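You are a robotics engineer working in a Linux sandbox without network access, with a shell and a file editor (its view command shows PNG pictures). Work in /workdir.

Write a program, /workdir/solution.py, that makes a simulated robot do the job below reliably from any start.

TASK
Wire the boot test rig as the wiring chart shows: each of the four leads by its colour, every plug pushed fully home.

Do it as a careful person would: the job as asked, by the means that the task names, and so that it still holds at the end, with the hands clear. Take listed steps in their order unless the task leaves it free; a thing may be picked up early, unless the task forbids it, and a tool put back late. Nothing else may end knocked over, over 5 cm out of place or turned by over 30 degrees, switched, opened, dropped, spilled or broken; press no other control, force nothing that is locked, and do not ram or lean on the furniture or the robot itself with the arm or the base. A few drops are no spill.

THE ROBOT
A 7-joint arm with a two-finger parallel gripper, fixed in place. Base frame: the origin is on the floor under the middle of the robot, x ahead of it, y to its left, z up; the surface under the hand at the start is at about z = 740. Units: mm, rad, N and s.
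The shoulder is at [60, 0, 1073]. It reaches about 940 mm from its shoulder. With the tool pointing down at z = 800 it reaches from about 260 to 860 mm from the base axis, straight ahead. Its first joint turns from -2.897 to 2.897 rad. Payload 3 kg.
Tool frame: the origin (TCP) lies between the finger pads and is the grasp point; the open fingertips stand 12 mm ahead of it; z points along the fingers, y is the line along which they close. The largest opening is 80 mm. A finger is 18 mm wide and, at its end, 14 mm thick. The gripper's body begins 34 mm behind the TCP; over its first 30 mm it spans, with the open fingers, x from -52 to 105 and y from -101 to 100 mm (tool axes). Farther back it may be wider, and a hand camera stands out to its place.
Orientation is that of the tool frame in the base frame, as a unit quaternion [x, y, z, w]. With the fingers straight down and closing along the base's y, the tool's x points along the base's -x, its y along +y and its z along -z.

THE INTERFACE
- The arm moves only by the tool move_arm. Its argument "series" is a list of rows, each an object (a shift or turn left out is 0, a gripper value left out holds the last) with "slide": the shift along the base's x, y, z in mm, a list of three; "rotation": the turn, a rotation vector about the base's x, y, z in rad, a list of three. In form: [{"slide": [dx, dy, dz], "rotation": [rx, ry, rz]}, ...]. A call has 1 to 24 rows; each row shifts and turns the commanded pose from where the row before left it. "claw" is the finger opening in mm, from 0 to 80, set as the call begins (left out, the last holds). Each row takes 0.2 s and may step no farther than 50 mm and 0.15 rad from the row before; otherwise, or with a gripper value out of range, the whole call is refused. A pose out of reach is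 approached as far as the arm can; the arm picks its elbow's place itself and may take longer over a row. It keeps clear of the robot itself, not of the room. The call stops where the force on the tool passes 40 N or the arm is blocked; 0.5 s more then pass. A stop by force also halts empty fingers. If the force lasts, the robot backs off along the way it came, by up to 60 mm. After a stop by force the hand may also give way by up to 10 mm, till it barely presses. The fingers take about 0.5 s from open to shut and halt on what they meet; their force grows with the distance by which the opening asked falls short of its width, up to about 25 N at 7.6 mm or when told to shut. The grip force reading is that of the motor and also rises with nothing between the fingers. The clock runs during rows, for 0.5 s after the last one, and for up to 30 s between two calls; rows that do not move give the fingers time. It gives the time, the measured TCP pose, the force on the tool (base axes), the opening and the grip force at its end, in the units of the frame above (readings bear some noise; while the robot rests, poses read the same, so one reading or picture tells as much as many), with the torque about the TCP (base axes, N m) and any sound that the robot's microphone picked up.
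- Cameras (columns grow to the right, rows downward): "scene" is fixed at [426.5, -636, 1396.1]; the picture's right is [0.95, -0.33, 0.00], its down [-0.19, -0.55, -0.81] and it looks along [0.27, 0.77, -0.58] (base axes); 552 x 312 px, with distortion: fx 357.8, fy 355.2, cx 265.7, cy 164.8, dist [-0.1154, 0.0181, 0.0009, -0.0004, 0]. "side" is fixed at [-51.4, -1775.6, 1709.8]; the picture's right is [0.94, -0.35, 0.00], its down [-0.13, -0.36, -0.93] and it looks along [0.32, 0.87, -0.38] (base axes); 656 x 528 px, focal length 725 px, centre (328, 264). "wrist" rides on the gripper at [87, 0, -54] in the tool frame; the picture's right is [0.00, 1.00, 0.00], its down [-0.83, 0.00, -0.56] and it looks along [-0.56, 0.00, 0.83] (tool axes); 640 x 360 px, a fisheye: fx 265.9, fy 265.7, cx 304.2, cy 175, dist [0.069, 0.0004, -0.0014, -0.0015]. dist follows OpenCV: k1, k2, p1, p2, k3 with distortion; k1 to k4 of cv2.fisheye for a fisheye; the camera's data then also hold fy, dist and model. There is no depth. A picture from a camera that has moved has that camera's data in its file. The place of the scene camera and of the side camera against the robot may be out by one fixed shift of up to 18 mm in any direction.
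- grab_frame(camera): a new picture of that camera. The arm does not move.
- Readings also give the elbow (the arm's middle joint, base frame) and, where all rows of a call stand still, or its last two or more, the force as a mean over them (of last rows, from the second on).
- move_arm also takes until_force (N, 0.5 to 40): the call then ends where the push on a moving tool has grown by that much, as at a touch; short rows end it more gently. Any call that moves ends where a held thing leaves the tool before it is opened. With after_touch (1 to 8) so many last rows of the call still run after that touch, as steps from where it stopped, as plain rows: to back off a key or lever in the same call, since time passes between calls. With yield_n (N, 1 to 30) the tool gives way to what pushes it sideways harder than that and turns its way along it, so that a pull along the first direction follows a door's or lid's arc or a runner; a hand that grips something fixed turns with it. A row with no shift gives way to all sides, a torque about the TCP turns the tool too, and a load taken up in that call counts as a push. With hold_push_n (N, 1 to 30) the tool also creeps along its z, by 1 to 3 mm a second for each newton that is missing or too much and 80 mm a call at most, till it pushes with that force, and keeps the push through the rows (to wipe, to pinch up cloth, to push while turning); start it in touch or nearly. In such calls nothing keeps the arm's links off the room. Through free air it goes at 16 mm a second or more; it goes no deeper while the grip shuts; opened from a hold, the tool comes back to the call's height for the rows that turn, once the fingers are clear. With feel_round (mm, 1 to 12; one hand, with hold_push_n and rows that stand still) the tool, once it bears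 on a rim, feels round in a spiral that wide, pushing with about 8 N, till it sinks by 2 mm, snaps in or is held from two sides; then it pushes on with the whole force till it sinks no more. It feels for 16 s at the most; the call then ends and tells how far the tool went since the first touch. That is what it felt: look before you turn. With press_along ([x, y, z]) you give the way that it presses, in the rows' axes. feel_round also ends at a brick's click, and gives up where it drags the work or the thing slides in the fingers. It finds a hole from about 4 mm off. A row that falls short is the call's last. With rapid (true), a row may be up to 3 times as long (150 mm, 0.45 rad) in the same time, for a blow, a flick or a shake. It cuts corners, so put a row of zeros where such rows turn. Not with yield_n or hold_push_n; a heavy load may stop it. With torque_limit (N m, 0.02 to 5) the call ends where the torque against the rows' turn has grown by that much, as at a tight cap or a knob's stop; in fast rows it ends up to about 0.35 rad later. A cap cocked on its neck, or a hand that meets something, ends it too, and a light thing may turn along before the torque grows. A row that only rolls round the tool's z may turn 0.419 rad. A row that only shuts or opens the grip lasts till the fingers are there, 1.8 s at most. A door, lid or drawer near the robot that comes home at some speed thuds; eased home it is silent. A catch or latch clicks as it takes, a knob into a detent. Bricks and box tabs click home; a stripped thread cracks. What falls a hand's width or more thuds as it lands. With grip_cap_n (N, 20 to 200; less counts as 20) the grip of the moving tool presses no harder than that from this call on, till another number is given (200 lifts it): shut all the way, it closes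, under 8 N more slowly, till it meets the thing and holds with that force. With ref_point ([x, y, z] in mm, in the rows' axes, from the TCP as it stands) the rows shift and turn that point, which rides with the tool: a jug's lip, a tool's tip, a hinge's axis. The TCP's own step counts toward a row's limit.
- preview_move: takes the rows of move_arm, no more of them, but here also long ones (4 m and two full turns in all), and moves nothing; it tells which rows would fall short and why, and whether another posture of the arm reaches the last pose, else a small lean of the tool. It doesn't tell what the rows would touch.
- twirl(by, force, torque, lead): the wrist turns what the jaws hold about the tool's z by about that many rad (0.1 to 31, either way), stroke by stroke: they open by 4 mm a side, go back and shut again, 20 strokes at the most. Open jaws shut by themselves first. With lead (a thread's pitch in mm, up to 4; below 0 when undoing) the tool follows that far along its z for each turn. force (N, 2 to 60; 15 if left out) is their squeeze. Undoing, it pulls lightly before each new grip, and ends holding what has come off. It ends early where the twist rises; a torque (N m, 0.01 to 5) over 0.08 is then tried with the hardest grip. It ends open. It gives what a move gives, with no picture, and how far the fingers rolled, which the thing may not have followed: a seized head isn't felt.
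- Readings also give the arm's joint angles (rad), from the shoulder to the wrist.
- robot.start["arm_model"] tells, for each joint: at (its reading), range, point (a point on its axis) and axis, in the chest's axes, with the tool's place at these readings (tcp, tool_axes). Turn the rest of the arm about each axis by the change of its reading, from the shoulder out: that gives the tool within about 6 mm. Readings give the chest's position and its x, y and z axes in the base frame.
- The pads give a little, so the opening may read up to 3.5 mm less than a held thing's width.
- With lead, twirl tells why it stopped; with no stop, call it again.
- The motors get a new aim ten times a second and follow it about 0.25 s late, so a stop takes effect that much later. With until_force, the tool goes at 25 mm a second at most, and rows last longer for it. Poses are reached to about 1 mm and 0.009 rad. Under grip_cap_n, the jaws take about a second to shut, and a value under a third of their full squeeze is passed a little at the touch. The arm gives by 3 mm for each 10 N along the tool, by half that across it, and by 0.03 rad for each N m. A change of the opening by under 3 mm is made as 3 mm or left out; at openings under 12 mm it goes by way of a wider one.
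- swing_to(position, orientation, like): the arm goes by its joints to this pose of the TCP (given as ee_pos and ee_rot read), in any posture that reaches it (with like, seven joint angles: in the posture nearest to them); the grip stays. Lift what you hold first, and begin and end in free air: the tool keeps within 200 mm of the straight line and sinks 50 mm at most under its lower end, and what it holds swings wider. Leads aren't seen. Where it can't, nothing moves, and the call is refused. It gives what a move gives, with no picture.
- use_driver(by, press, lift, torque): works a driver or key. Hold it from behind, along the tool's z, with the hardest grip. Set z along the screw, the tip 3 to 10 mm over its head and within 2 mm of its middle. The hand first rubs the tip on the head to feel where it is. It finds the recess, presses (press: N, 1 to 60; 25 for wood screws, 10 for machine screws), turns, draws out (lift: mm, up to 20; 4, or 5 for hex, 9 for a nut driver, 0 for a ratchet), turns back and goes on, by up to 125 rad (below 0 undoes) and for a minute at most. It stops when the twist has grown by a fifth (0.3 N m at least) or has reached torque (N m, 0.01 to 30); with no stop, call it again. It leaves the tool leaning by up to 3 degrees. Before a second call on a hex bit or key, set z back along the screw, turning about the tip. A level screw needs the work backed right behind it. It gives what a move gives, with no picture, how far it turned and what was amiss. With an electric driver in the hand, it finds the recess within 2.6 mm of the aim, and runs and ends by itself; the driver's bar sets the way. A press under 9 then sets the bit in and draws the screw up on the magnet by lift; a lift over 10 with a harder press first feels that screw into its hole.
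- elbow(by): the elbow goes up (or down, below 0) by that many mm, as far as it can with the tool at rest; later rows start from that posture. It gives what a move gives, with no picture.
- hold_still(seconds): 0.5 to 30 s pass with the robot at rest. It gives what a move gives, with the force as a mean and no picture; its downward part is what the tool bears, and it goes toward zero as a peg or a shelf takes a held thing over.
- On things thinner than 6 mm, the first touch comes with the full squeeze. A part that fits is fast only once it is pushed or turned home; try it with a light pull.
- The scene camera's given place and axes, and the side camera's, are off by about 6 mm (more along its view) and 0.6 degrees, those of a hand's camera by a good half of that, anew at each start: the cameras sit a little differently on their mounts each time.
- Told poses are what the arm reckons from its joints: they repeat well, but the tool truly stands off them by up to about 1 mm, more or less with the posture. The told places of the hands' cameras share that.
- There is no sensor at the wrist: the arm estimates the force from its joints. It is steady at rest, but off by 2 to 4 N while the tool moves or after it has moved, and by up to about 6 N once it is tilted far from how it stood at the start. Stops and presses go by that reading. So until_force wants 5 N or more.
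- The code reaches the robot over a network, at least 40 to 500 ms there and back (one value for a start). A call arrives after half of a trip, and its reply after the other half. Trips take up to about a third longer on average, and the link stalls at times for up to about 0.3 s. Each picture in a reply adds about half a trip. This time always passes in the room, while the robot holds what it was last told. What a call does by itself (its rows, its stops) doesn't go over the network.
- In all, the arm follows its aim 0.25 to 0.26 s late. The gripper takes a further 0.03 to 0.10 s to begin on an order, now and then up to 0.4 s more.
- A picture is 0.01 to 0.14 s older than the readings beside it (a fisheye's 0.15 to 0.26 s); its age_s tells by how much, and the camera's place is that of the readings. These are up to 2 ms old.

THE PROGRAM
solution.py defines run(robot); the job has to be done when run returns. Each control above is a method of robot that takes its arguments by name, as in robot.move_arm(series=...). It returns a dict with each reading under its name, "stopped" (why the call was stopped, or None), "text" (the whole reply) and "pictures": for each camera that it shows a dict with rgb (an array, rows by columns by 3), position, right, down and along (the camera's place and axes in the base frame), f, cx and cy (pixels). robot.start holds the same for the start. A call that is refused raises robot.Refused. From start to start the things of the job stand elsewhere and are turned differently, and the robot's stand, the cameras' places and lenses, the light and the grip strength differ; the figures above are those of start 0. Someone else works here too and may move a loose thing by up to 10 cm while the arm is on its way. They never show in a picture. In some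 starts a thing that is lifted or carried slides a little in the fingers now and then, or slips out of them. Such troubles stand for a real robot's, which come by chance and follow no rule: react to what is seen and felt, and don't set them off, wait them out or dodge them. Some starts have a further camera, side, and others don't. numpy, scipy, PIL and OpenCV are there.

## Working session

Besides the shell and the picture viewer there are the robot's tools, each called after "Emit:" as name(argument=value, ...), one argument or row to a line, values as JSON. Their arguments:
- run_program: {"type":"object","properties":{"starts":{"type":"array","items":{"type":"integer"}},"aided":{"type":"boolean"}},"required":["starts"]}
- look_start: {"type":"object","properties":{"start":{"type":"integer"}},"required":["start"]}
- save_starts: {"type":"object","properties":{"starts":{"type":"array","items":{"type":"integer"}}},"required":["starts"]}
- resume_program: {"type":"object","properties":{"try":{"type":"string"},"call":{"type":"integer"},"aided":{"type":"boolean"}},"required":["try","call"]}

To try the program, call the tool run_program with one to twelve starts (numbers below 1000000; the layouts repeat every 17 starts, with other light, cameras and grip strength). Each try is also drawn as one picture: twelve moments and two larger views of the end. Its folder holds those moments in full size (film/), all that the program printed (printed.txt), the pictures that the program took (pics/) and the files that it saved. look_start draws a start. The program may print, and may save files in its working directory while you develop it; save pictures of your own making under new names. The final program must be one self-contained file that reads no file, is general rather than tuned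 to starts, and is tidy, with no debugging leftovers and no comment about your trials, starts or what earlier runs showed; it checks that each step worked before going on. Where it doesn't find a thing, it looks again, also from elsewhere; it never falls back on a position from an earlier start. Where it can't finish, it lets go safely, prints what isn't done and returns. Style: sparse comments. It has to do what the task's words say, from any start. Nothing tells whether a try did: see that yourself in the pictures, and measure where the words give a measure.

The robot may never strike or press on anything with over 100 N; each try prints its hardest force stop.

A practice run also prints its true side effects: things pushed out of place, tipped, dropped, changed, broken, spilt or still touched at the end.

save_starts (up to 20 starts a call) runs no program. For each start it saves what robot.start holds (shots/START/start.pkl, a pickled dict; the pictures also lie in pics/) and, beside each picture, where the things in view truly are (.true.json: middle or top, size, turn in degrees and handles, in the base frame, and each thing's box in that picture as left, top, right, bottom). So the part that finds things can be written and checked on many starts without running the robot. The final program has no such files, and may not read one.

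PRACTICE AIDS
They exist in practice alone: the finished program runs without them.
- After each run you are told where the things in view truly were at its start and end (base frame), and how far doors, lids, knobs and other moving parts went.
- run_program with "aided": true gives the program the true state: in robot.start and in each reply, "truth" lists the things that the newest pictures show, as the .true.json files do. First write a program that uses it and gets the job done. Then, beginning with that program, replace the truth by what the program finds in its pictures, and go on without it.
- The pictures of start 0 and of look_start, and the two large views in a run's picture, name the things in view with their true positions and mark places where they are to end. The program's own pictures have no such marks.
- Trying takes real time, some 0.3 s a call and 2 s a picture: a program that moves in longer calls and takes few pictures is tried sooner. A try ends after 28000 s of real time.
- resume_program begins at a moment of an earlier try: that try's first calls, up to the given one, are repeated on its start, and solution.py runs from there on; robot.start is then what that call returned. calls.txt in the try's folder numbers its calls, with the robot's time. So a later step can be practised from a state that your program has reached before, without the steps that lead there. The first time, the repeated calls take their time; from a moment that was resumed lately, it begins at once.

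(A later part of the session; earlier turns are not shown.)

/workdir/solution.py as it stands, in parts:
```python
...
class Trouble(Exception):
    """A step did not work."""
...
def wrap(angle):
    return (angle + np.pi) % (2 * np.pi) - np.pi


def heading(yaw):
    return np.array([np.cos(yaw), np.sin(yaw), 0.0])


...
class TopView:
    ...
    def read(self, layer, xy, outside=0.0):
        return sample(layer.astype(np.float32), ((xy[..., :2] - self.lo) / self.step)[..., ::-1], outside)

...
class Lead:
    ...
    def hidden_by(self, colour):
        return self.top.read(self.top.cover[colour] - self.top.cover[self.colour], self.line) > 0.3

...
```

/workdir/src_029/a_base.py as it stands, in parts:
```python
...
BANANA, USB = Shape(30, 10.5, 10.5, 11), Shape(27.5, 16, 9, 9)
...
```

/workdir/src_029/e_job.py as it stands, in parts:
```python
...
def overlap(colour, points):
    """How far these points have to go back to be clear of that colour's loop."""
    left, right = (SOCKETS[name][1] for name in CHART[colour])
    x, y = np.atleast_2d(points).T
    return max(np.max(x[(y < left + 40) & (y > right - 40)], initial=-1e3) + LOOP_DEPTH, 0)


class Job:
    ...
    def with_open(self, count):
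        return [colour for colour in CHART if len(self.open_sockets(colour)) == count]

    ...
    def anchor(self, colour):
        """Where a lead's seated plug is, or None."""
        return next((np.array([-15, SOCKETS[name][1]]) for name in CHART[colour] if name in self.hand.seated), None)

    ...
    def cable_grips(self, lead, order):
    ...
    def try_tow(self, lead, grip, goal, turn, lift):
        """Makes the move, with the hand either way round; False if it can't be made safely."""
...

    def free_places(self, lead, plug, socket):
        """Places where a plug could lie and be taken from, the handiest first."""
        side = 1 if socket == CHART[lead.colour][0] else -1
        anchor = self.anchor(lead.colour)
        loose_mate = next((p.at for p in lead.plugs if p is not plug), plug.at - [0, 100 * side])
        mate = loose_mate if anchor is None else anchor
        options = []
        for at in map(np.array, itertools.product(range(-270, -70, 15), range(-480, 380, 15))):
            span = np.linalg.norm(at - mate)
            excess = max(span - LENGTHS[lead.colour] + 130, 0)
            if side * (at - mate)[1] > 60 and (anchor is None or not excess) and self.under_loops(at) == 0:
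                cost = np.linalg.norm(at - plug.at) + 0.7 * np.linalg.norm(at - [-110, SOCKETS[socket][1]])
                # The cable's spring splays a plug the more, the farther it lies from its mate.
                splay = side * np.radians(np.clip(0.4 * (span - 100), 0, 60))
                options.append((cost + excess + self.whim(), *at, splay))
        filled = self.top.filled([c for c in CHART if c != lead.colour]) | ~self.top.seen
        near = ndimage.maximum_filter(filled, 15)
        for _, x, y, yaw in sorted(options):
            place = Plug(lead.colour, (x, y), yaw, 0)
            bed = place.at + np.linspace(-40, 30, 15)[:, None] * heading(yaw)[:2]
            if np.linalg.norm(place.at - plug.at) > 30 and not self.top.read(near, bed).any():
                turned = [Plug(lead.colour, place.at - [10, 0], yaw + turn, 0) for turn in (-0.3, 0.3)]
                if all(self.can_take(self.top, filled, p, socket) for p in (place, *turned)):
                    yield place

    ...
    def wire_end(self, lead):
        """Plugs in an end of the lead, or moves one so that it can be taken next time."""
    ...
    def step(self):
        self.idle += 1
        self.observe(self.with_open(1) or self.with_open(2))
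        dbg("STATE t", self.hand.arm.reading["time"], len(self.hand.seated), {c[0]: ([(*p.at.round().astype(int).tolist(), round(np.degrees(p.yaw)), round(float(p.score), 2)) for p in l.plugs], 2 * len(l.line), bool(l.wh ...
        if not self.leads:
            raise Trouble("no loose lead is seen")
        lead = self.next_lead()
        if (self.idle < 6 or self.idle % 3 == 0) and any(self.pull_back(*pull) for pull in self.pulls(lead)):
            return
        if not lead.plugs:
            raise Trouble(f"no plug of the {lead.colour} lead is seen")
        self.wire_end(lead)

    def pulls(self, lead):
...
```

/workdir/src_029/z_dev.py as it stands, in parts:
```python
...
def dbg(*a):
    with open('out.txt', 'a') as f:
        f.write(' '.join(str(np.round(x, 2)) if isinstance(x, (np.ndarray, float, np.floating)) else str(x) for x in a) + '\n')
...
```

Emit:
run_program(
  starts=[306883,489220,985544,681154,324595,377453,650311,278065,811830,199077,72641,195560],
)

```text
start 306883: the program ran to its end; ended at 478 s after 235 calls; force stops 0; side effects: none; picture: runs/029_start306883/film.png
truly, at the start (base frame, mm): red lead middle [520.0, 308.0, 745.0]; red plug middle [595.0, 395.0, 747.0], turned -75.0 degrees; red plug middle [631.0, 270.0, 747.0], turned -74.0 degrees; black lead middle [533.0, 467.0, 744.0]; black plug middle [584.0, 563.0, 747.0], turned -59.0 degrees; black plug middle [642.0, 469.0, 747.0], turned -59.0 degrees; yellow lead middle [562.0, -21.0, 744.0]; yellow plug middle [666.0, 47.0, 747.0], turned -94.0 degrees; yellow plug middle [656.0, -103.0, 747.0], turned -94.0 degrees; white lead middle [522.0, 236.0, 744.0]; white plug middle [625.0, 340.0, 746.0], turned -84.0 degrees; white plug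 middle [628.0, 141.0, 746.0], turned -90.0 degrees
truly, at the end (base frame, mm): red lead middle [629.0, 419.0, 768.0]; red plug middle [717.0, 510.0, 784.0], turned -91.0 degrees; red plug middle [717.0, 327.0, 784.0], turned -90.0 degrees; black lead middle [627.0, 350.0, 769.0]; black plug middle [717.0, 420.0, 784.0], turned -91.0 degrees; black plug middle [717.0, 279.0, 784.0], turned -90.0 degrees; yellow lead middle [626.0, 132.0, 766.0]; yellow plug middle [717.0, 231.0, 784.0], turned -90.0 degrees; yellow plug middle [717.0, 33.0, 784.0], turned -90.0 degrees; white lead middle [628.0, 48.0, 761.0]; white plug middle [715.0, 183.0, 783.0], turned -90.0 degrees; white plug middle [715.0, -85.0, 784.0], turned -90.0 degrees; heat tape roll middle [965.0, 720.0, 750.0], turned -90.0 degrees
All four leads are wired.

start 489220: the program ran to its end; ended at 532 s after 272 calls; force stops 0; side effects: none; picture: runs/029_start489220/film.png
truly, at the start (base frame, mm): red lead middle [509.0, 209.0, 745.0]; red plug middle [600.0, 281.0, 747.0], turned -86.0 degrees; red plug middle [610.0, 152.0, 748.0], turned -86.0 degrees; black lead middle [512.0, 496.0, 744.0]; black plug middle [621.0, 503.0, 747.0], turned -117.0 degrees; black plug middle [571.0, 405.0, 747.0], turned -117.0 degrees; yellow lead middle [550.0, -142.0, 744.0]; yellow plug middle [663.0, -92.0, 747.0], turned -103.0 degrees; yellow plug middle [628.0, -238.0, 747.0], turned -103.0 degrees; white lead middle [553.0, 129.0, 744.0]; white plug middle [684.0, 186.0, 746.0], turned -111.0 degrees; white plug middle [612.0, -1.0, 746.0], turned -111.0 degrees
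truly, at the end (base frame, mm): red lead middle [628.0, 369.0, 768.0]; red plug middle [717.0, 460.0, 784.0], turned -90.0 degrees; red plug middle [717.0, 277.0, 784.0], turned -90.0 degrees; black lead middle [627.0, 300.0, 769.0]; black plug middle [717.0, 370.0, 784.0], turned -91.0 degrees; black plug middle [717.0, 229.0, 784.0], turned -90.0 degrees; yellow lead middle [626.0, 82.0, 766.0]; yellow plug middle [717.0, 181.0, 784.0], turned -90.0 degrees; yellow plug middle [717.0, -17.0, 784.0], turned -90.0 degrees; white lead middle [628.0, -1.0, 764.0]; white plug middle [715.0, 133.0, 784.0], turned -90.0 degrees; white plug middle [715.0, -135.0, 784.0], turned -90.0 degrees; heat tape roll middle [965.0, 670.0, 750.0], turned -90.0 degrees
All four leads are wired.

start 985544: the program ran to its end; ended at 463 s after 259 calls; force stops 0; side effects: none; picture: runs/029_start985544/film.png
truly, at the start (base frame, mm): red lead middle [560.0, 259.0, 746.0]; red plug middle [644.0, 337.0, 747.0], turned -81.0 degrees; red plug middle [667.0, 205.0, 747.0], turned -88.0 degrees; black lead middle [599.0, 508.0, 744.0]; black plug middle [681.0, 579.0, 746.0], turned -80.0 degrees; black plug middle [701.0, 470.0, 747.0], turned -80.0 degrees; yellow lead middle [576.0, -190.0, 744.0]; yellow plug middle [672.0, -112.0, 747.0], turned -88.0 degrees; yellow plug middle [677.0, -262.0, 747.0], turned -88.0 degrees; white lead middle [501.0, 228.0, 743.0]; white plug middle [625.0, 296.0, 746.0], turned -106.0 degrees; white plug middle [572.0, 103.0, 746.0], turned -105.0 degrees
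truly, at the end (base frame, mm): red lead middle [628.0, 369.0, 768.0]; red plug middle [717.0, 460.0, 784.0], turned -90.0 degrees; red plug middle [717.0, 277.0, 784.0], turned -90.0 degrees; black lead middle [627.0, 300.0, 769.0]; black plug middle [717.0, 370.0, 784.0], turned -91.0 degrees; black plug middle [717.0, 229.0, 784.0], turned -90.0 degrees; yellow lead middle [626.0, 82.0, 766.0]; yellow plug middle [717.0, 181.0, 784.0], turned -90.0 degrees; yellow plug middle [717.0, -17.0, 784.0], turned -90.0 degrees; white lead middle [628.0, -1.0, 763.0]; white plug middle [715.0, 133.0, 784.0], turned -90.0 degrees; white plug middle [715.0, -135.0, 784.0], turned -90.0 degrees; heat tape roll middle [965.0, 670.0, 750.0], turned -90.0 degrees
All four leads are wired.

start 681154: the program ran to its end; ended at 585 s after 317 calls; force stops 0; side effects: none; picture: runs/029_start681154/film.png
truly, at the start (base frame, mm): red lead middle [591.0, 230.0, 744.0]; red plug middle [686.0, 296.0, 747.0], turned -89.0 degrees; red plug middle [688.0, 166.0, 747.0], turned -89.0 degrees; black lead middle [552.0, 462.0, 744.0]; black plug middle [619.0, 548.0, 747.0], turned -68.0 degrees; black plug middle [659.0, 446.0, 747.0], turned -68.0 degrees; yellow lead middle [625.0, -180.0, 744.0]; yellow plug middle [665.0, -63.0, 747.0], turned -56.0 degrees; yellow plug middle [749.0, -187.0, 747.0], turned -56.0 degrees; white lead middle [511.0, 259.0, 743.0]; white plug middle [620.0, 350.0, 746.0], turned -94.0 degrees; white plug middle [604.0, 151.0, 746.0], turned -94.0 degrees
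truly, at the end (base frame, mm): red lead middle [628.0, 419.0, 769.0]; red plug middle [717.0, 510.0, 784.0], turned -91.0 degrees; red plug middle [717.0, 327.0, 784.0], turned -91.0 degrees; black lead middle [627.0, 351.0, 770.0]; black plug middle [717.0, 420.0, 784.0], turned -91.0 degrees; black plug middle [717.0, 279.0, 784.0], turned -90.0 degrees; yellow lead middle [627.0, 131.0, 762.0]; yellow plug middle [717.0, 231.0, 784.0], turned -90.0 degrees; yellow plug middle [717.0, 33.0, 784.0], turned -90.0 degrees; white lead middle [628.0, 49.0, 764.0]; white plug middle [715.0, 183.0, 784.0], turned -90.0 degrees; white plug middle [715.0, -85.0, 784.0], turned -90.0 degrees; heat tape roll middle [965.0, 720.0, 750.0], turned -90.0 degrees
All four leads are wired.

start 324595: the program ran to its end; ended at 521 s after 260 calls; force stops 0; side effects: none; picture: runs/029_start324595/film.png
truly, at the start (base frame, mm): red lead middle [588.0, 240.0, 744.0]; red plug middle [685.0, 304.0, 747.0], turned -91.0 degrees; red plug middle [684.0, 174.0, 747.0], turned -91.0 degrees; black lead middle [537.0, 376.0, 744.0]; black plug middle [608.0, 459.0, 747.0], turned -71.0 degrees; black plug middle [643.0, 354.0, 747.0], turned -71.0 degrees; yellow lead middle [501.0, -109.0, 743.0]; yellow plug middle [625.0, -104.0, 747.0], turned -125.0 degrees; yellow plug middle [538.0, -227.0, 747.0], turned -125.0 degrees; white lead middle [521.0, 178.0, 744.0]; white plug middle [647.0, 244.0, 747.0], turned -106.0 degrees; white plug middle [590.0, 53.0, 746.0], turned -107.0 degrees
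truly, at the end (base frame, mm): red lead middle [628.0, 319.0, 768.0]; red plug middle [717.0, 410.0, 784.0], turned -91.0 degrees; red plug middle [717.0, 227.0, 784.0], turned -90.0 degrees; black lead middle [627.0, 250.0, 769.0]; black plug middle [717.0, 320.0, 784.0], turned -90.0 degrees; black plug middle [717.0, 179.0, 784.0], turned -90.0 degrees; yellow lead middle [626.0, 32.0, 766.0]; yellow plug middle [717.0, 131.0, 784.0], turned -90.0 degrees; yellow plug middle [717.0, -67.0, 784.0], turned -90.0 degrees; white lead middle [628.0, -50.0, 761.0]; white plug middle [715.0, 83.0, 783.0], turned -90.0 degrees; white plug middle [715.0, -185.0, 784.0], turned -90.0 degrees; heat tape roll middle [965.0, 620.0, 750.0], turned -90.0 degrees
All four leads are wired.

start 377453: the program ran to its end; ended at 481 s after 222 calls; force stops 0; side effects: none; picture: runs/029_start377453/film.png
truly, at the start (base frame, mm): red lead middle [516.0, 309.0, 744.0]; red plug middle [582.0, 405.0, 747.0], turned -69.0 degrees; red plug middle [629.0, 283.0, 747.0], turned -69.0 degrees; black lead middle [544.0, 498.0, 744.0]; black plug middle [600.0, 591.0, 747.0], turned -61.0 degrees; black plug middle [652.0, 495.0, 747.0], turned -61.0 degrees; yellow lead middle [605.0, -95.0, 744.0]; yellow plug middle [685.0, 0.0, 747.0], turned -77.0 degrees; yellow plug middle [718.0, -146.0, 747.0], turned -77.0 degrees; white lead middle [485.0, 229.0, 744.0]; white plug middle [588.0, 328.0, 746.0], turned -91.0 degrees; white plug middle [586.0, 128.0, 746.0], turned -91.0 degrees
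truly, at the end (base frame, mm): red lead middle [628.0, 419.0, 768.0]; red plug middle [717.0, 510.0, 784.0], turned -91.0 degrees; red plug middle [717.0, 327.0, 784.0], turned -90.0 degrees; black lead middle [627.0, 350.0, 769.0]; black plug middle [717.0, 420.0, 784.0], turned -91.0 degrees; black plug middle [717.0, 279.0, 784.0], turned -90.0 degrees; yellow lead middle [626.0, 132.0, 765.0]; yellow plug middle [717.0, 231.0, 784.0], turned -90.0 degrees; yellow plug middle [717.0, 33.0, 784.0], turned -90.0 degrees; white lead middle [628.0, 49.0, 764.0]; white plug middle [715.0, 183.0, 784.0], turned -90.0 degrees; white plug middle [715.0, -85.0, 784.0], turned -90.0 degrees; heat tape roll middle [965.0, 720.0, 750.0], turned -90.0 degrees
All four leads are wired.

start 650311: the program ran to its end; ended at 565 s after 276 calls; force stops 0; side effects: none; picture: runs/029_start650311/film.png
truly, at the start (base frame, mm): red lead middle [561.0, 261.0, 744.0]; red plug middle [666.0, 291.0, 747.0], turned -110.0 degrees; red plug middle [641.0, 176.0, 747.0], turned -104.0 degrees; black lead middle [626.0, 261.0, 746.0]; black plug middle [683.0, 352.0, 748.0], turned -63.0 degrees; black plug middle [737.0, 252.0, 747.0], turned -67.0 degrees; yellow lead middle [539.0, -196.0, 743.0]; yellow plug middle [630.0, -111.0, 747.0], turned -84.0 degrees; yellow plug middle [645.0, -261.0, 747.0], turned -84.0 degrees; white lead middle [599.0, 56.0, 744.0]; white plug middle [728.0, 118.0, 746.0], turned -109.0 degrees; white plug middle [663.0, -72.0, 746.0], turned -109.0 degrees
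truly, at the end (base frame, mm): red lead middle [679.0, 317.0, 769.0]; red plug middle [767.0, 410.0, 784.0], turned -91.0 degrees; red plug middle [767.0, 227.0, 784.0], turned -90.0 degrees; black lead middle [678.0, 250.0, 767.0]; black plug middle [767.0, 320.0, 784.0], turned -90.0 degrees; black plug middle [767.0, 179.0, 784.0], turned -90.0 degrees; yellow lead middle [676.0, 32.0, 767.0]; yellow plug middle [767.0, 131.0, 784.0], turned -90.0 degrees; yellow plug middle [767.0, -67.0, 784.0], turned -90.0 degrees; white lead middle [679.0, -51.0, 761.0]; white plug middle [765.0, 83.0, 784.0], turned -90.0 degrees; white plug middle [765.0, -185.0, 783.0], turned -90.0 degrees; heat tape roll middle [1015.0, 620.0, 750.0], turned -90.0 degrees
All four leads are wired.

start 278065: the program ran to its end; ended at 521 s after 283 calls; force stops 0; side effects: none; picture: runs/029_start278065/film.png
truly, at the start (base frame, mm): red lead middle [639.0, 185.0, 744.0]; red plug middle [734.0, 252.0, 747.0], turned -88.0 degrees; red plug middle [737.0, 122.0, 747.0], turned -88.0 degrees; black lead middle [519.0, 321.0, 743.0]; black plug middle [602.0, 391.0, 747.0], turned -80.0 degrees; black plug middle [621.0, 283.0, 747.0], turned -80.0 degrees; yellow lead middle [586.0, -175.0, 744.0]; yellow plug middle [675.0, -87.0, 747.0], turned -82.0 degrees; yellow plug middle [694.0, -236.0, 747.0], turned -82.0 degrees; white lead middle [540.0, 136.0, 744.0]; white plug middle [644.0, 238.0, 747.0], turned -87.0 degrees; white plug middle [639.0, 33.0, 746.0], turned -91.0 degrees
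truly, at the end (base frame, mm): red lead middle [678.0, 319.0, 769.0]; red plug middle [767.0, 410.0, 784.0], turned -90.0 degrees; red plug middle [767.0, 227.0, 784.0], turned -90.0 degrees; black lead middle [677.0, 252.0, 770.0]; black plug middle [767.0, 320.0, 784.0], turned -90.0 degrees; black plug middle [767.0, 179.0, 784.0], turned -90.0 degrees; yellow lead middle [676.0, 32.0, 766.0]; yellow plug middle [767.0, 131.0, 784.0], turned -90.0 degrees; yellow plug middle [767.0, -67.0, 784.0], turned -90.0 degrees; white lead middle [679.0, -51.0, 761.0]; white plug middle [765.0, 83.0, 783.0], turned -90.0 degrees; white plug middle [765.0, -185.0, 784.0], turned -90.0 degrees; heat tape roll middle [1015.0, 620.0, 750.0], turned -90.0 degrees
Trying again: the fingers did not get down to the table.
All four leads are wired.

start 811830: the program ran to its end; ended at 488 s after 279 calls; force stops 0; side effects: none; picture: runs/029_start811830/film.png
truly, at the start (base frame, mm): red lead middle [596.0, 364.0, 745.0]; red plug middle [693.0, 428.0, 747.0], turned -90.0 degrees; red plug middle [691.0, 299.0, 747.0], turned -90.0 degrees; black lead middle [609.0, 402.0, 744.0]; black plug middle [680.0, 483.0, 747.0], turned -71.0 degrees; black plug middle [715.0, 378.0, 747.0], turned -74.0 degrees; yellow lead middle [586.0, -103.0, 744.0]; yellow plug middle [674.0, -16.0, 747.0], turned -83.0 degrees; yellow plug middle [694.0, -165.0, 747.0], turned -83.0 degrees; white lead middle [576.0, 167.0, 744.0]; white plug middle [698.0, 241.0, 746.0], turned -103.0 degrees; white plug middle [651.0, 46.0, 746.0], turned -103.0 degrees
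truly, at the end (base frame, mm): red lead middle [629.0, 418.0, 768.0]; red plug middle [717.0, 510.0, 784.0], turned -91.0 degrees; red plug middle [717.0, 327.0, 784.0], turned -90.0 degrees; black lead middle [627.0, 350.0, 769.0]; black plug middle [717.0, 420.0, 784.0], turned -91.0 degrees; black plug middle [717.0, 279.0, 784.0], turned -90.0 degrees; yellow lead middle [626.0, 132.0, 767.0]; yellow plug middle [717.0, 231.0, 784.0], turned -90.0 degrees; yellow plug middle [717.0, 33.0, 784.0], turned -90.0 degrees; white lead middle [628.0, 49.0, 762.0]; white plug middle [715.0, 183.0, 784.0], turned -90.0 degrees; white plug middle [715.0, -85.0, 783.0], turned -90.0 degrees; heat tape roll middle [965.0, 720.0, 750.0], turned -90.0 degrees
Trying again: the fingers did not get down to the table.
All four leads are wired.

start 199077: the program ran to its end; ended at 471 s after 268 calls; force stops 0; side effects: none; picture: runs/029_start199077/film.png
truly, at the start (base frame, mm): red lead middle [572.0, 326.0, 745.0]; red plug middle [673.0, 383.0, 747.0], turned -93.0 degrees; red plug middle [663.0, 254.0, 747.0], turned -95.0 degrees; black lead middle [505.0, 529.0, 744.0]; black plug middle [611.0, 555.0, 747.0], turned -107.0 degrees; black plug middle [579.0, 449.0, 747.0], turned -107.0 degrees; yellow lead middle [582.0, -2.0, 744.0]; yellow plug middle [706.0, -2.0, 747.0], turned -127.0 degrees; yellow plug middle [615.0, -121.0, 747.0], turned -127.0 degrees; white lead middle [580.0, 210.0, 744.0]; white plug middle [672.0, 320.0, 746.0], turned -84.0 degrees; white plug middle [692.0, 121.0, 746.0], turned -84.0 degrees
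truly, at the end (base frame, mm): red lead middle [628.0, 420.0, 768.0]; red plug middle [717.0, 510.0, 784.0], turned -90.0 degrees; red plug middle [717.0, 327.0, 784.0], turned -91.0 degrees; black lead middle [627.0, 351.0, 769.0]; black plug middle [717.0, 420.0, 784.0], turned -91.0 degrees; black plug middle [717.0, 279.0, 784.0], turned -90.0 degrees; yellow lead middle [627.0, 132.0, 763.0]; yellow plug middle [717.0, 231.0, 784.0], turned -90.0 degrees; yellow plug middle [717.0, 33.0, 784.0], turned -90.0 degrees; white lead middle [626.0, 49.0, 767.0]; white plug middle [715.0, 183.0, 783.0], turned -90.0 degrees; white plug middle [715.0, -85.0, 784.0], turned -90.0 degrees; heat tape roll middle [965.0, 720.0, 750.0], turned -90.0 degrees
All four leads are wired.

start 72641: the program ran to its end; ended at 704 s after 397 calls; force stops 0; side effects: none; picture: runs/029_start72641/film.png
truly, at the start (base frame, mm): red lead middle [618.0, 177.0, 744.0]; red plug middle [727.0, 216.0, 747.0], turned -104.0 degrees; red plug middle [695.0, 90.0, 747.0], turned -104.0 degrees; black lead middle [644.0, 306.0, 744.0]; black plug middle [720.0, 383.0, 747.0], turned -75.0 degrees; black plug middle [748.0, 277.0, 747.0], turned -75.0 degrees; yellow lead middle [708.0, -152.0, 744.0]; yellow plug middle [838.0, -121.0, 747.0], turned -119.0 degrees; yellow plug middle [765.0, -249.0, 747.0], turned -119.0 degrees; white lead middle [570.0, 2.0, 744.0]; white plug middle [619.0, 135.0, 747.0], turned -65.0 degrees; white plug middle [705.0, -45.0, 746.0], turned -65.0 degrees
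truly, at the end (base frame, mm): red lead middle [680.0, 317.0, 771.0]; red plug middle [767.0, 410.0, 784.0], turned -91.0 degrees; red plug middle [767.0, 227.0, 784.0], turned -90.0 degrees; black lead middle [678.0, 250.0, 768.0]; black plug middle [767.0, 320.0, 784.0], turned -90.0 degrees; black plug middle [767.0, 179.0, 784.0], turned -91.0 degrees; yellow lead middle [677.0, 18.0, 765.0]; yellow plug middle [767.0, 131.0, 783.0], turned -90.0 degrees; yellow plug middle [767.0, -67.0, 784.0], turned -90.0 degrees; white lead middle [678.0, -51.0, 763.0]; white plug middle [765.0, 83.0, 783.0], turned -90.0 degrees; white plug middle [765.0, -185.0, 784.0], turned -90.0 degrees; heat tape roll middle [1015.0, 620.0, 750.0], turned -90.0 degrees
Trying again: the fingers did not get down to the table.
Trying again: the fingers did not get down to the table.
All four leads are wired.

start 195560: the program ran to its end; ended at 695 s after 380 calls; force stops 0; side effects: none; picture: runs/029_start195560/film.png
truly, at the start (base frame, mm): red lead middle [592.0, 199.0, 745.0]; red plug middle [670.0, 285.0, 747.0], turned -76.0 degrees; red plug middle [701.0, 159.0, 747.0], turned -76.0 degrees; black lead middle [554.0, 491.0, 744.0]; black plug middle [634.0, 565.0, 747.0], turned -77.0 degrees; black plug middle [658.0, 457.0, 747.0], turned -77.0 degrees; yellow lead middle [668.0, -203.0, 744.0]; yellow plug middle [706.0, -85.0, 747.0], turned -55.0 degrees; yellow plug middle [792.0, -208.0, 747.0], turned -55.0 degrees; white lead middle [528.0, 132.0, 744.0]; white plug middle [626.0, 235.0, 746.0], turned -88.0 degrees; white plug middle [633.0, 35.0, 746.0], turned -88.0 degrees
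truly, at the end (base frame, mm): red lead middle [628.0, 419.0, 768.0]; red plug middle [717.0, 510.0, 784.0], turned -90.0 degrees; red plug middle [717.0, 327.0, 784.0], turned -91.0 degrees; black lead middle [627.0, 351.0, 770.0]; black plug middle [717.0, 420.0, 784.0], turned -91.0 degrees; black plug middle [717.0, 279.0, 784.0], turned -91.0 degrees; yellow lead middle [626.0, 128.0, 762.0]; yellow plug middle [717.0, 231.0, 784.0], turned -90.0 degrees; yellow plug middle [717.0, 33.0, 784.0], turned -91.0 degrees; white lead middle [622.0, 49.0, 766.0]; white plug middle [715.0, 183.0, 783.0], turned -90.0 degrees; white plug middle [715.0, -85.0, 784.0], turned -90.0 degrees; heat tape roll middle [965.0, 720.0, 750.0], turned -90.0 degrees
Trying again: the yellow plug did not go into meter V.
All four leads are wired.
```

View /workdir/runs/029_start195560/film.png

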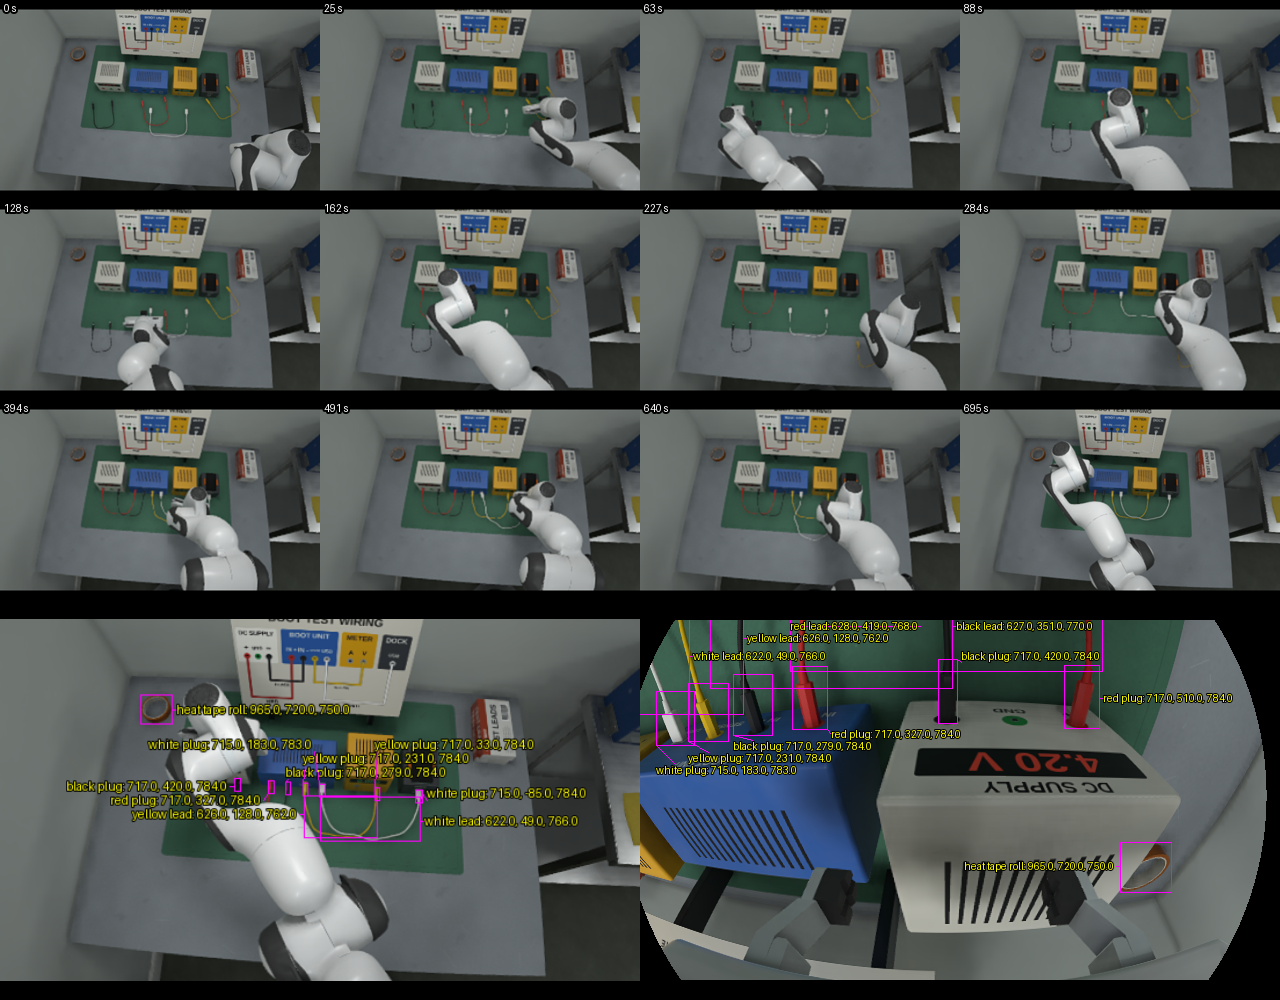

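```bash
cd /workdir; ls runs/029_start195560 runs/029_start195560/film; wc -l runs/029_start195560/calls.txt; head -c 600 runs/029_start195560/calls.txt; grep -n 'feel_round' runs/029_start*/calls.txt | cut -c1-260
```

```text
runs/029_start195560:
calls.txt
film
film.png
pics
printed.txt
solution.py

runs/029_start195560/film:
00_0s.png
01_25s.png
02_63s.png
03_88s.png
04_128s.png
05_162s.png
06_227s.png
07_284s.png
08_394s.png
09_491s.png
10_640s.png
11_695s.png
380 runs/029_start195560/calls.txt
1 0.1 s grab_frame
2 3.0 s move_arm
3 3.1 s grab_frame
4 7.0 s move_arm
5 7.2 s grab_frame
6 9.4 s move_arm
7 9.7 s grab_frame
8 11.9 s move_arm
9 12.1 s grab_frame
10 14.3 s move_arm
11 14.6 s grab_frame
12 17.0 s move_arm
13 17.2 s grab_frame
14 19.5 s move_arm
15 19.7 s grab_frame
16 21.9 s move_arm
17 22.1 s grab_frame
18 24.5 s move_arm
19 24.7 s grab_frame
20 27.1 s move_arm
21 29.6 s swing_to
22 29.8 s grab_frame
23 32.6 s swing_to
24 34.1 s move_arm
25 34.3 s grab_frame
26 37.5 s swing_to
27 37.7 s grab_frame
28 40.2 s swing_to
29 40.5 s grab_frame
30 45.0 s swing_to
31 46.5 s move_arm
```

```bash
cd /workdir && python3 - <<'P'
import glob,os
from PIL import Image,ImageDraw
d='runs/029_start195560'
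calls=[l.split() for l in open(d+'/calls.txt')]
g=[(int(c[0]),float(c[1])) for c in calls if c[3]=='grab_frame']
pics=sorted(glob.glob(d+'/pics/*wrist*.png'))
print(len(g),len(pics),pics[:3])
prev=0
for c in calls:
    t=float(c[1])
    if t-prev>6: print(c,round(t-prev,1))
    prev=t
print([(i,n,t) for i,(n,t) in enumerate(g) if 380<t<660])
P
```

```text
76 77 ['runs/029_start195560/pics/000_wrist.png', 'runs/029_start195560/pics/001_wrist.png', 'runs/029_start195560/pics/003_wrist.png']
['218', '435.7', 's', 'move_arm'] 17.7
[(43, 197, 380.3), (44, 208, 400.0), (45, 211, 404.4), (46, 226, 454.2), (47, 229, 458.5), (48, 241, 483.8), (49, 251, 499.1), (50, 255, 504.9), (51, 265, 520.5), (52, 269, 524.6), (53, 273, 529.0), (54, 276, 532.5), (55, 279, 535.8), (56, 283, 541.2), (57, 287, 545.7), (58, 291, 549.8), (59, 295, 554.1), (60, 298, 557.8), (61, 301, 561.0), (62, 304, 565.6), (63, 315, 587.9), (64, 318, 592.5), (65, 329, 614.7), (66, 340, 634.0), (67, 343, 639.8)]
```

```bash
cd /workdir && python3 - <<'P'
import glob,os
from PIL import Image,ImageDraw
d='runs/029_start195560'
pics=sorted(glob.glob(d+'/pics/*wrist*.png'))[1:]
idx=[44,45,46,47,48,49,62,63,64]
im=Image.new('RGB',(640*3,360*3))
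for k,i in enumerate(idx):
    p=Image.open(pics[i]).convert('RGB'); ImageDraw.Draw(p).text((5,5),f'{i} {os.path.basename(pics[i])}',fill='yellow'); im.paste(p,(640*(k%3),360*(k//3)))
im.save('v/y195560.png')
P
```

```text
(no output)
```

View /workdir/v/y195560.png

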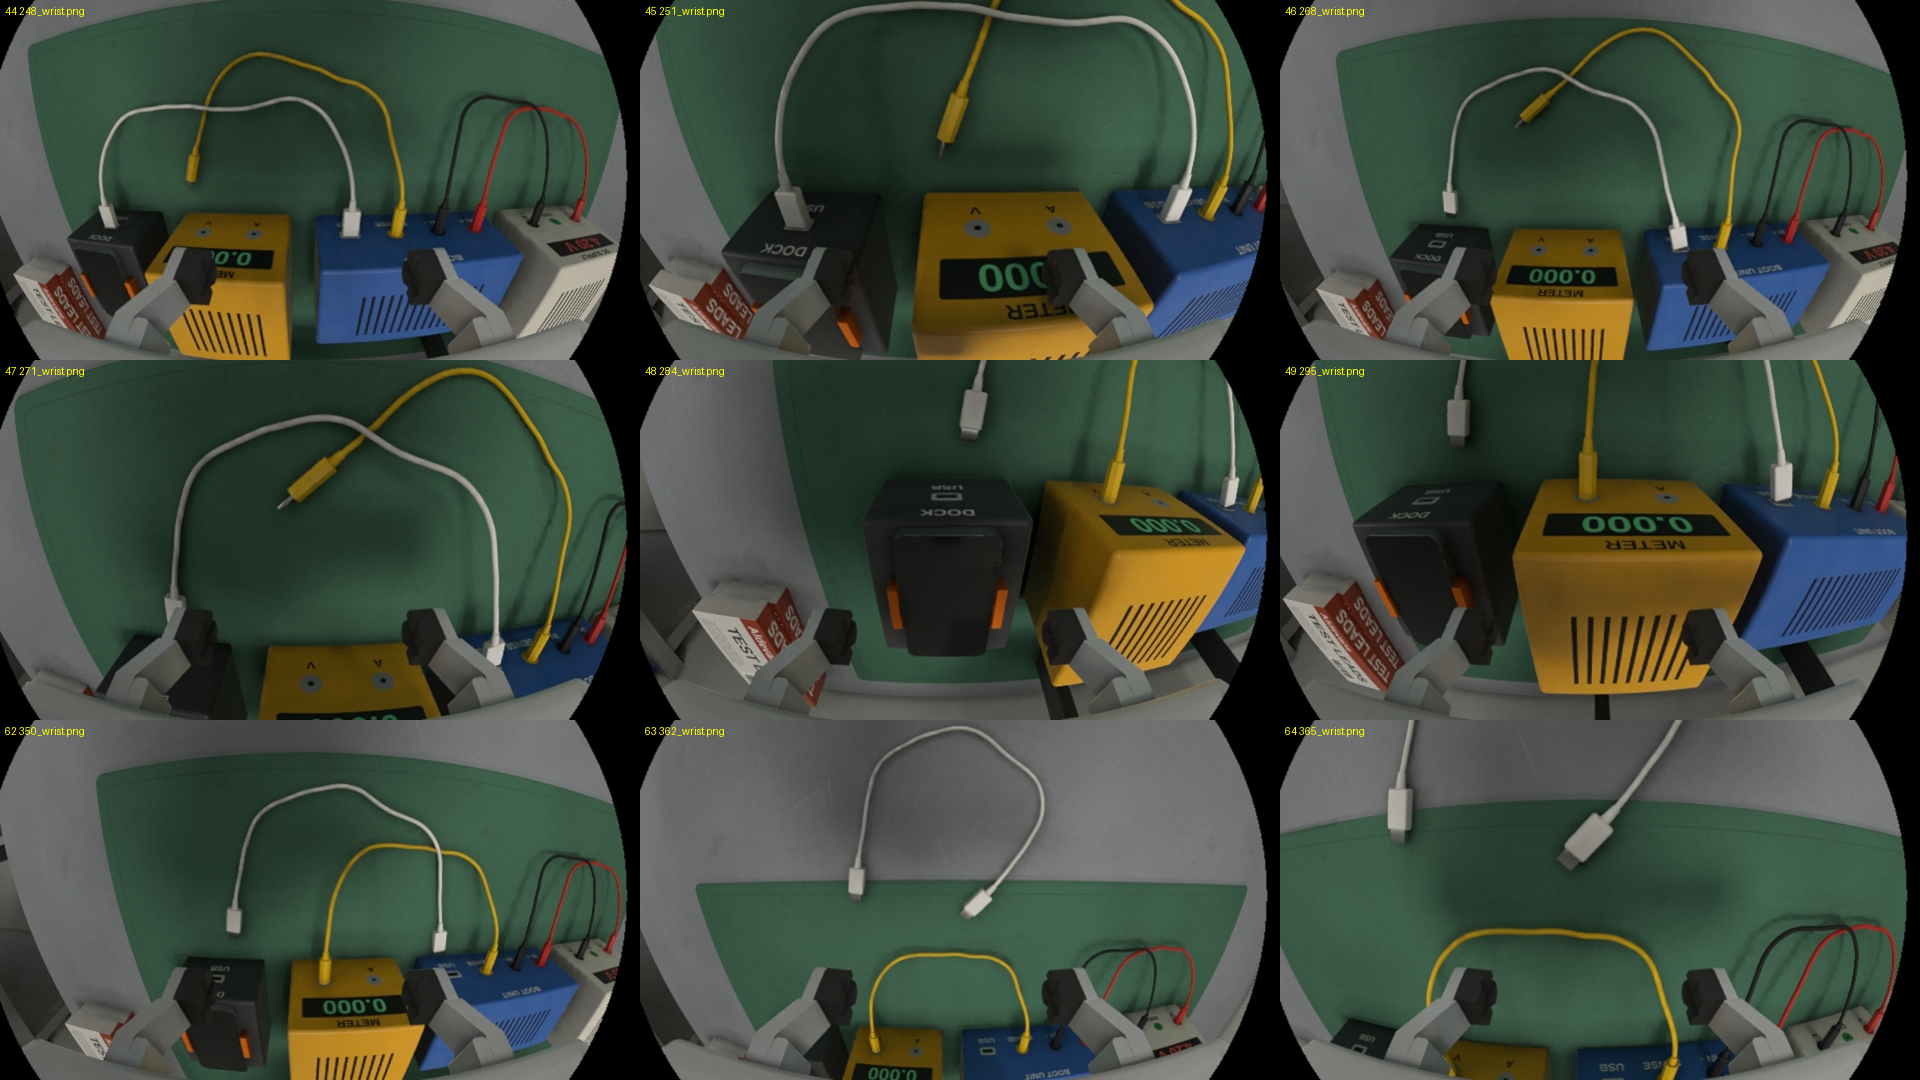

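```bash
cd /workdir && python3 - <<'P'
import glob,os
from PIL import Image,ImageDraw
d='runs/029_start195560'
pics=sorted(glob.glob(d+'/pics/*wrist*.png'))[1:]
idx=[26,27,28,29,38,39,40,41,42,43,44,12]
im=Image.new('RGB',(480*4,270*3))
for k,i in enumerate(idx):
    p=Image.open(pics[i]).convert('RGB').resize((480,270)); ImageDraw.Draw(p).text((5,5),f'{i} {os.path.basename(pics[i])}',fill='yellow'); im.paste(p,(480*(k%4),270*(k//4)))
im.save('v/y195560.png')
P
cat b.sh; sed -n '/def pulls/,/def inspect/p' src/e_job.py | head -40
```

```text
#!/bin/bash
cd /workdir; ./build.sh src/[a-m]_*.py src/z_dev.py
    def pulls(self, lead):
        """The leads that should be drawn back before this one goes on, and how far."""
        if self.anchor(lead.colour) is not None:
            if not lead.plugs:
                yield lead, 0
            return
        for other in self.leads.values():
            if other is not lead and overlap(lead.colour, other.line) > 0:
                yield other, PARKED
        if self.under_loops(lead.line) > 0:
            yield lead, PARKED
        if not lead.whole:
            yield lead, -120
            return
        # The plug that waits gets dragged towards its socket, and has to stay within the hand's reach.
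        first, socket = self.ends(lead)[0]
        x, y = next(p.at for p in lead.plugs if p is not first)
        goal = next(SOCKETS[name][1] for name in CHART[lead.colour] if name != socket)
        if self.under_loops(np.linspace((x + 35, y), (x + 35, goal), 20)) > 0:
            yield lead, PARKED
        if x > -70 or first.at[0] > -45:
            yield lead, -115

    def inspect(self):
```

View /workdir/v/y195560.png

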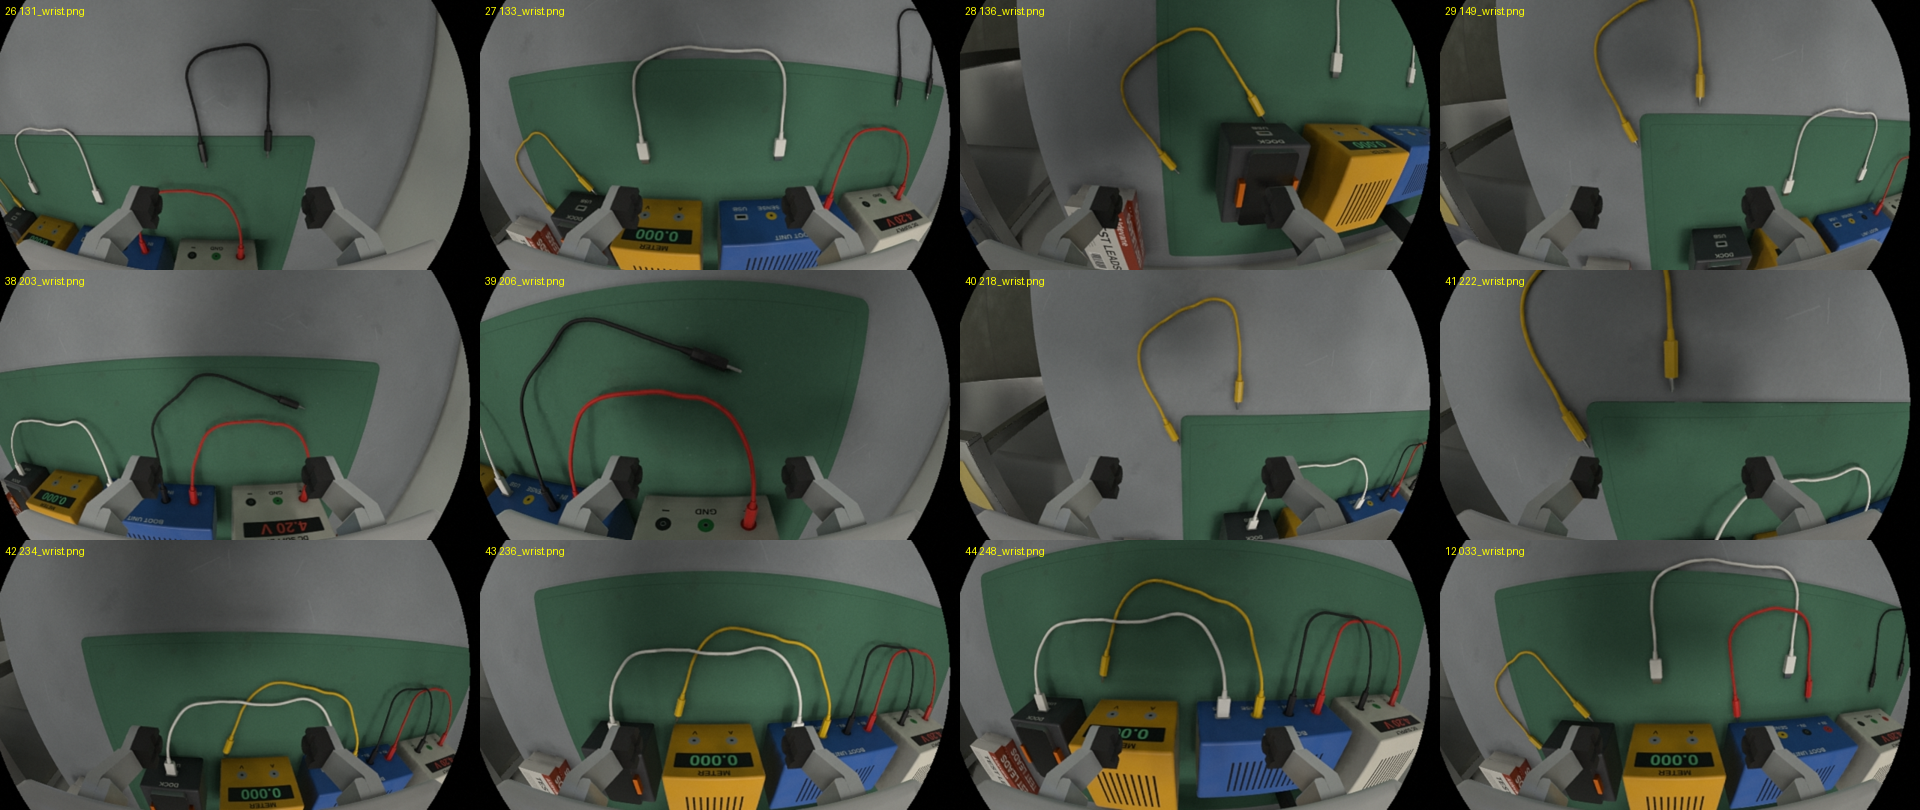

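```bash
cd /workdir && cat > t26.py <<'P'
import glob,re,sys,ast
S={"supply +":256,"supply -":166,"boot IN+":72,"boot IN-":24,"boot SENSE":-24,"boot USB":-72,"meter V":-222,"dock USB":-340}
mate={'r':'b','b':'r','y':'w','w':'y'}
rows=[]
for pre in sys.argv[1:]:
  for d in sorted(glob.glob(f'runs/{pre}_*')):
    try: L=[l for l in open(d+'/out.txt') if not l.startswith('      ')]
    except: continue
    st=None;take=None;cnt={c:0 for c in 'rbyw'};pend=None
    for l in L:
        if l.startswith('STATE'):
            st=ast.literal_eval(l[l.index('{'):])
            if pend:
                c,a,b,s=pend
                if c in st and st[c][0]: rows.append((c,s,d[5:],a[:3],b[:3],st[c][0][0][:3]))
                pend=None
        m=re.match(r'\s+TAKE (\w)\w+ \[\s*(\S+)\s+(\S+)\s*\].* to (.*)',l)
        if m: take=(m[1],float(m[2]),float(m[3]),m[4].strip())
        if l.startswith('   HOME') and take:
            c=take[0];cnt[c]+=1
            if cnt[c]==1 and cnt[mate[c]]==2 and len(st[c][0])==2:
                ps=sorted(st[c][0],key=lambda p:abs(p[1]-take[2]))
                pend=(c,ps[0],ps[1],take[3])
            take=None
for r in sorted(rows,key=lambda r:(r[0],r[1],r[3][1])): print(r[0],r[1],r[2],r[3],r[4],'->',r[5])
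P
python3 t26.py 024 027 028
```

```text
b boot IN- 027_start14293 (-202, 123, 5) (-218, 226, 6) -> (-207, 221, 93)
b boot IN- 028_start1714 (-196, 166, 8) (-241, 243, -4) -> (-232, 226, 103)
b boot IN- 027_start16335 (-199, 174, 10) (-235, 267, 8) -> (-229, 224, 105)
b boot IN- 028_start1715 (-200, 178, 13) (-234, 258, 1) -> (-229, 225, 105)
b boot IN- 027_start15314 (-200, 181, 7) (-232, 282, 6) -> (-173, 223, 77)
b boot IN- 027_start17356 (-196, 188, 15) (-243, 274, 13) -> (-229, 224, 105)
b boot IN- 027_start673651 (-204, 192, 5) (-224, 289, 2) -> (-162, 212, 69)
b boot IN- 027_start896079 (-202, 195, 6) (-224, 292, 5) -> (-161, 210, 68)
b boot IN- 028_start1701 (-204, 207, 7) (-204, 313, 4) -> (-154, 220, 67)
b boot IN- 027_start907301 (-239, 225, -14) (-197, 315, -15) -> (-144, 218, 64)
b boot IN- 028_start1706 (-195, 225, -12) (-194, 352, -4) -> (-150, 221, 67)
b boot IN- 027_start451234 (-204, 251, 3) (-222, 372, 10) -> (-233, 223, 102)
b boot IN- 028_start1703 (-201, 259, 6) (-220, 372, 9) -> (-232, 219, 100)
b boot IN- 027_start562448 (-203, 266, 10) (-221, 371, 10) -> (-231, 219, 99)
b supply - 028_start1712 (-179, 195, 1) (-200, 92, 6) -> (-195, 67, -68)
b supply - 027_start13272 (-224, 200, 6) (-200, 95, 5) -> (-196, 68, -69)
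b supply - 028_start1708 (-201, 206, -4) (-207, 108, 1) -> (-203, 79, -73)
r boot IN+ 028_start1710 (-251, 43, -21) (-203, 148, -28) -> (-194, 175, 55)
r supply + 027_start340017 (-210, 57, 3) (-228, -48, 17) -> (-160, 53, -63)
r supply + 027_start784866 (-170, 108, -26) (-334, -24, -67) -> (-230, 80, -88)
w boot USB 027_start340017 (-242, -92, 1) (-229, -200, 33) -> (-216, -211, -37)
w dock USB 028_start1708 (-278, -193, 1) (-204, -71, -14) -> (-199, -70, 62)
y boot SENSE 027_start673651 (-266, -394, 2) (-197, -488, 23) -> (-30, -262, -22)
y boot SENSE 027_start896079 (-256, -385, 11) (-191, -480, 20) -> (-70, -292, -43)
y boot SENSE 027_start16335 (-253, -366, 8) (-191, -471, 17) -> (-167, -282, -75)
y boot SENSE 028_start1715 (-254, -366, 7) (-192, -474, 15) -> (-35, -271, -27)
y boot SENSE 027_start451234 (-199, -338, -5) (-196, -450, 7) -> (-165, -284, -75)
y boot SENSE 027_start562448 (-200, -333, -4) (-199, -456, 5) -> (-169, -284, -76)
y boot SENSE 028_start1706 (-200, -333, -6) (-206, -458, 5) -> (-170, -282, -76)
y boot SENSE 028_start1712 (-217, -293, -2) (-201, -417, 6) -> (-169, -278, -73)
y boot SENSE 027_start13272 (-217, -292, -2) (-201, -412, 9) -> (-168, -277, -73)
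y boot SENSE 027_start907301 (-201, -291, -9) (-228, -416, -1) -> (-229, -258, -91)
y boot SENSE 027_start784866 (-208, -282, 2) (-206, -412, 7) -> (-172, -275, -72)
y boot SENSE 027_start14293 (-220, -280, -11) (-204, -403, 1) -> (-170, -272, -70)
y boot SENSE 028_start1714 (-189, -247, -15) (-251, -356, -8) -> (-229, -255, -90)
y boot SENSE 028_start1701 (-228, -241, 8) (-203, -360, 19) -> (-170, -272, -71)
y boot SENSE 027_start15314 (-193, -236, -21) (-258, -344, -13) -> (-229, -256, -91)
y boot SENSE 027_start17356 (-206, -232, 3) (-207, -353, 14) -> (-167, -268, -67)
y boot SENSE 028_start1703 (-203, -102, -30) (-255, -210, -23) -> (-247, -213, -86)
y meter V 028_start1710 (-262, -253, -9) (-218, -116, -6) -> (-209, -98, 58)
```

```bash
cd /workdir && python3 - <<'P'
p='src/e_job.py'; s=open(p).read()
s=s.replace('''    def free_places(self, lead, plug, socket):''','''    def draw_out(self, lead):
        """Draws a last loose end that has slid in under a wired loop back out along the table."""
        loops = [colour for colour in self.with_open(0) if overlap(colour, lead.line[0]) > 0]
        hidden = [i for colour in loops for i in np.flatnonzero(lead.hidden_by(colour)) if i < len(lead.line) / 2]
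        if not hidden:
            return False
        crossing = lead.line[max(hidden)]
        for grip in self.cable_grips(lead, range(max(hidden) + 10, len(lead.line) - 40, 3)):
            slack = np.linalg.norm(grip.xy - crossing)
            ways = itertools.product(np.arange(25, 2 * max(hidden) + 55, 10), np.radians(np.arange(-70, 71, 10)))
            for by, yaw in sorted(ways, key=lambda way: 70 * abs(way[1]) - way[0]):
                goal = crossing - (slack + by) * heading(yaw)[:2]
                if self.try_tow(lead, grip, goal, wrap(yaw - grip.yaw - np.pi), 3):
                    dbg("   DRAW", lead.colour, crossing, by, np.degrees(yaw))
                    return True
        return False

    def free_places(self, lead, plug, socket):''')
s=s.replace('''            raise Trouble(f"no plug of the {lead.colour} lead is seen")
        self.wire_end(lead)''','''            raise Trouble(f"no plug of the {lead.colour} lead is seen")
        if not (self.anchor(lead.colour) is not None and self.idle < 6 and self.draw_out(lead)):
            self.wire_end(lead)''')
open(p,'w').write(s)
P
grep -n 'dbg(' src/e_job.py | head -20; ./b.sh; grep -c draw_out solution.py
```

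```text
128:                dbg("   TOW", grip.xy, np.degrees(start), grip.width, grip.opening, goal, np.degrees(turn), lift)
150:                dbg("   PULL", lead.colour, by)
167:                    dbg("   DRAW", lead.colour, crossing, by, np.degrees(yaw))
207:                dbg("   SHIFT", lead.colour, place.at, np.degrees(place.yaw))
212:                dbg("   FEED", lead.colour, by)
242:        dbg("   TAKE", lead.colour, found[0].at, np.degrees(found[0].yaw), found[0].score, "to", socket)
272:        dbg("STATE t", self.hand.arm.reading["time"], len(self.hand.seated), {c[0]: ([(*p.at.round().astype(int).tolist(), round(np.degrees(p.yaw)), round(float(p.score), 2)) for p in l.plugs], 2 * len(l.line), bool(l.whole)) for c, l in self.leads.items()})
313:                dbg("   CHECK", socket, gap)
333:                dbg("   TROUBLE", trouble)
344:    dbg("RIG", _EXTRA.update(rig=(hand.rig.origin, hand.rig.yaw, hand.rig.sockets, arm.mount)))
2
```

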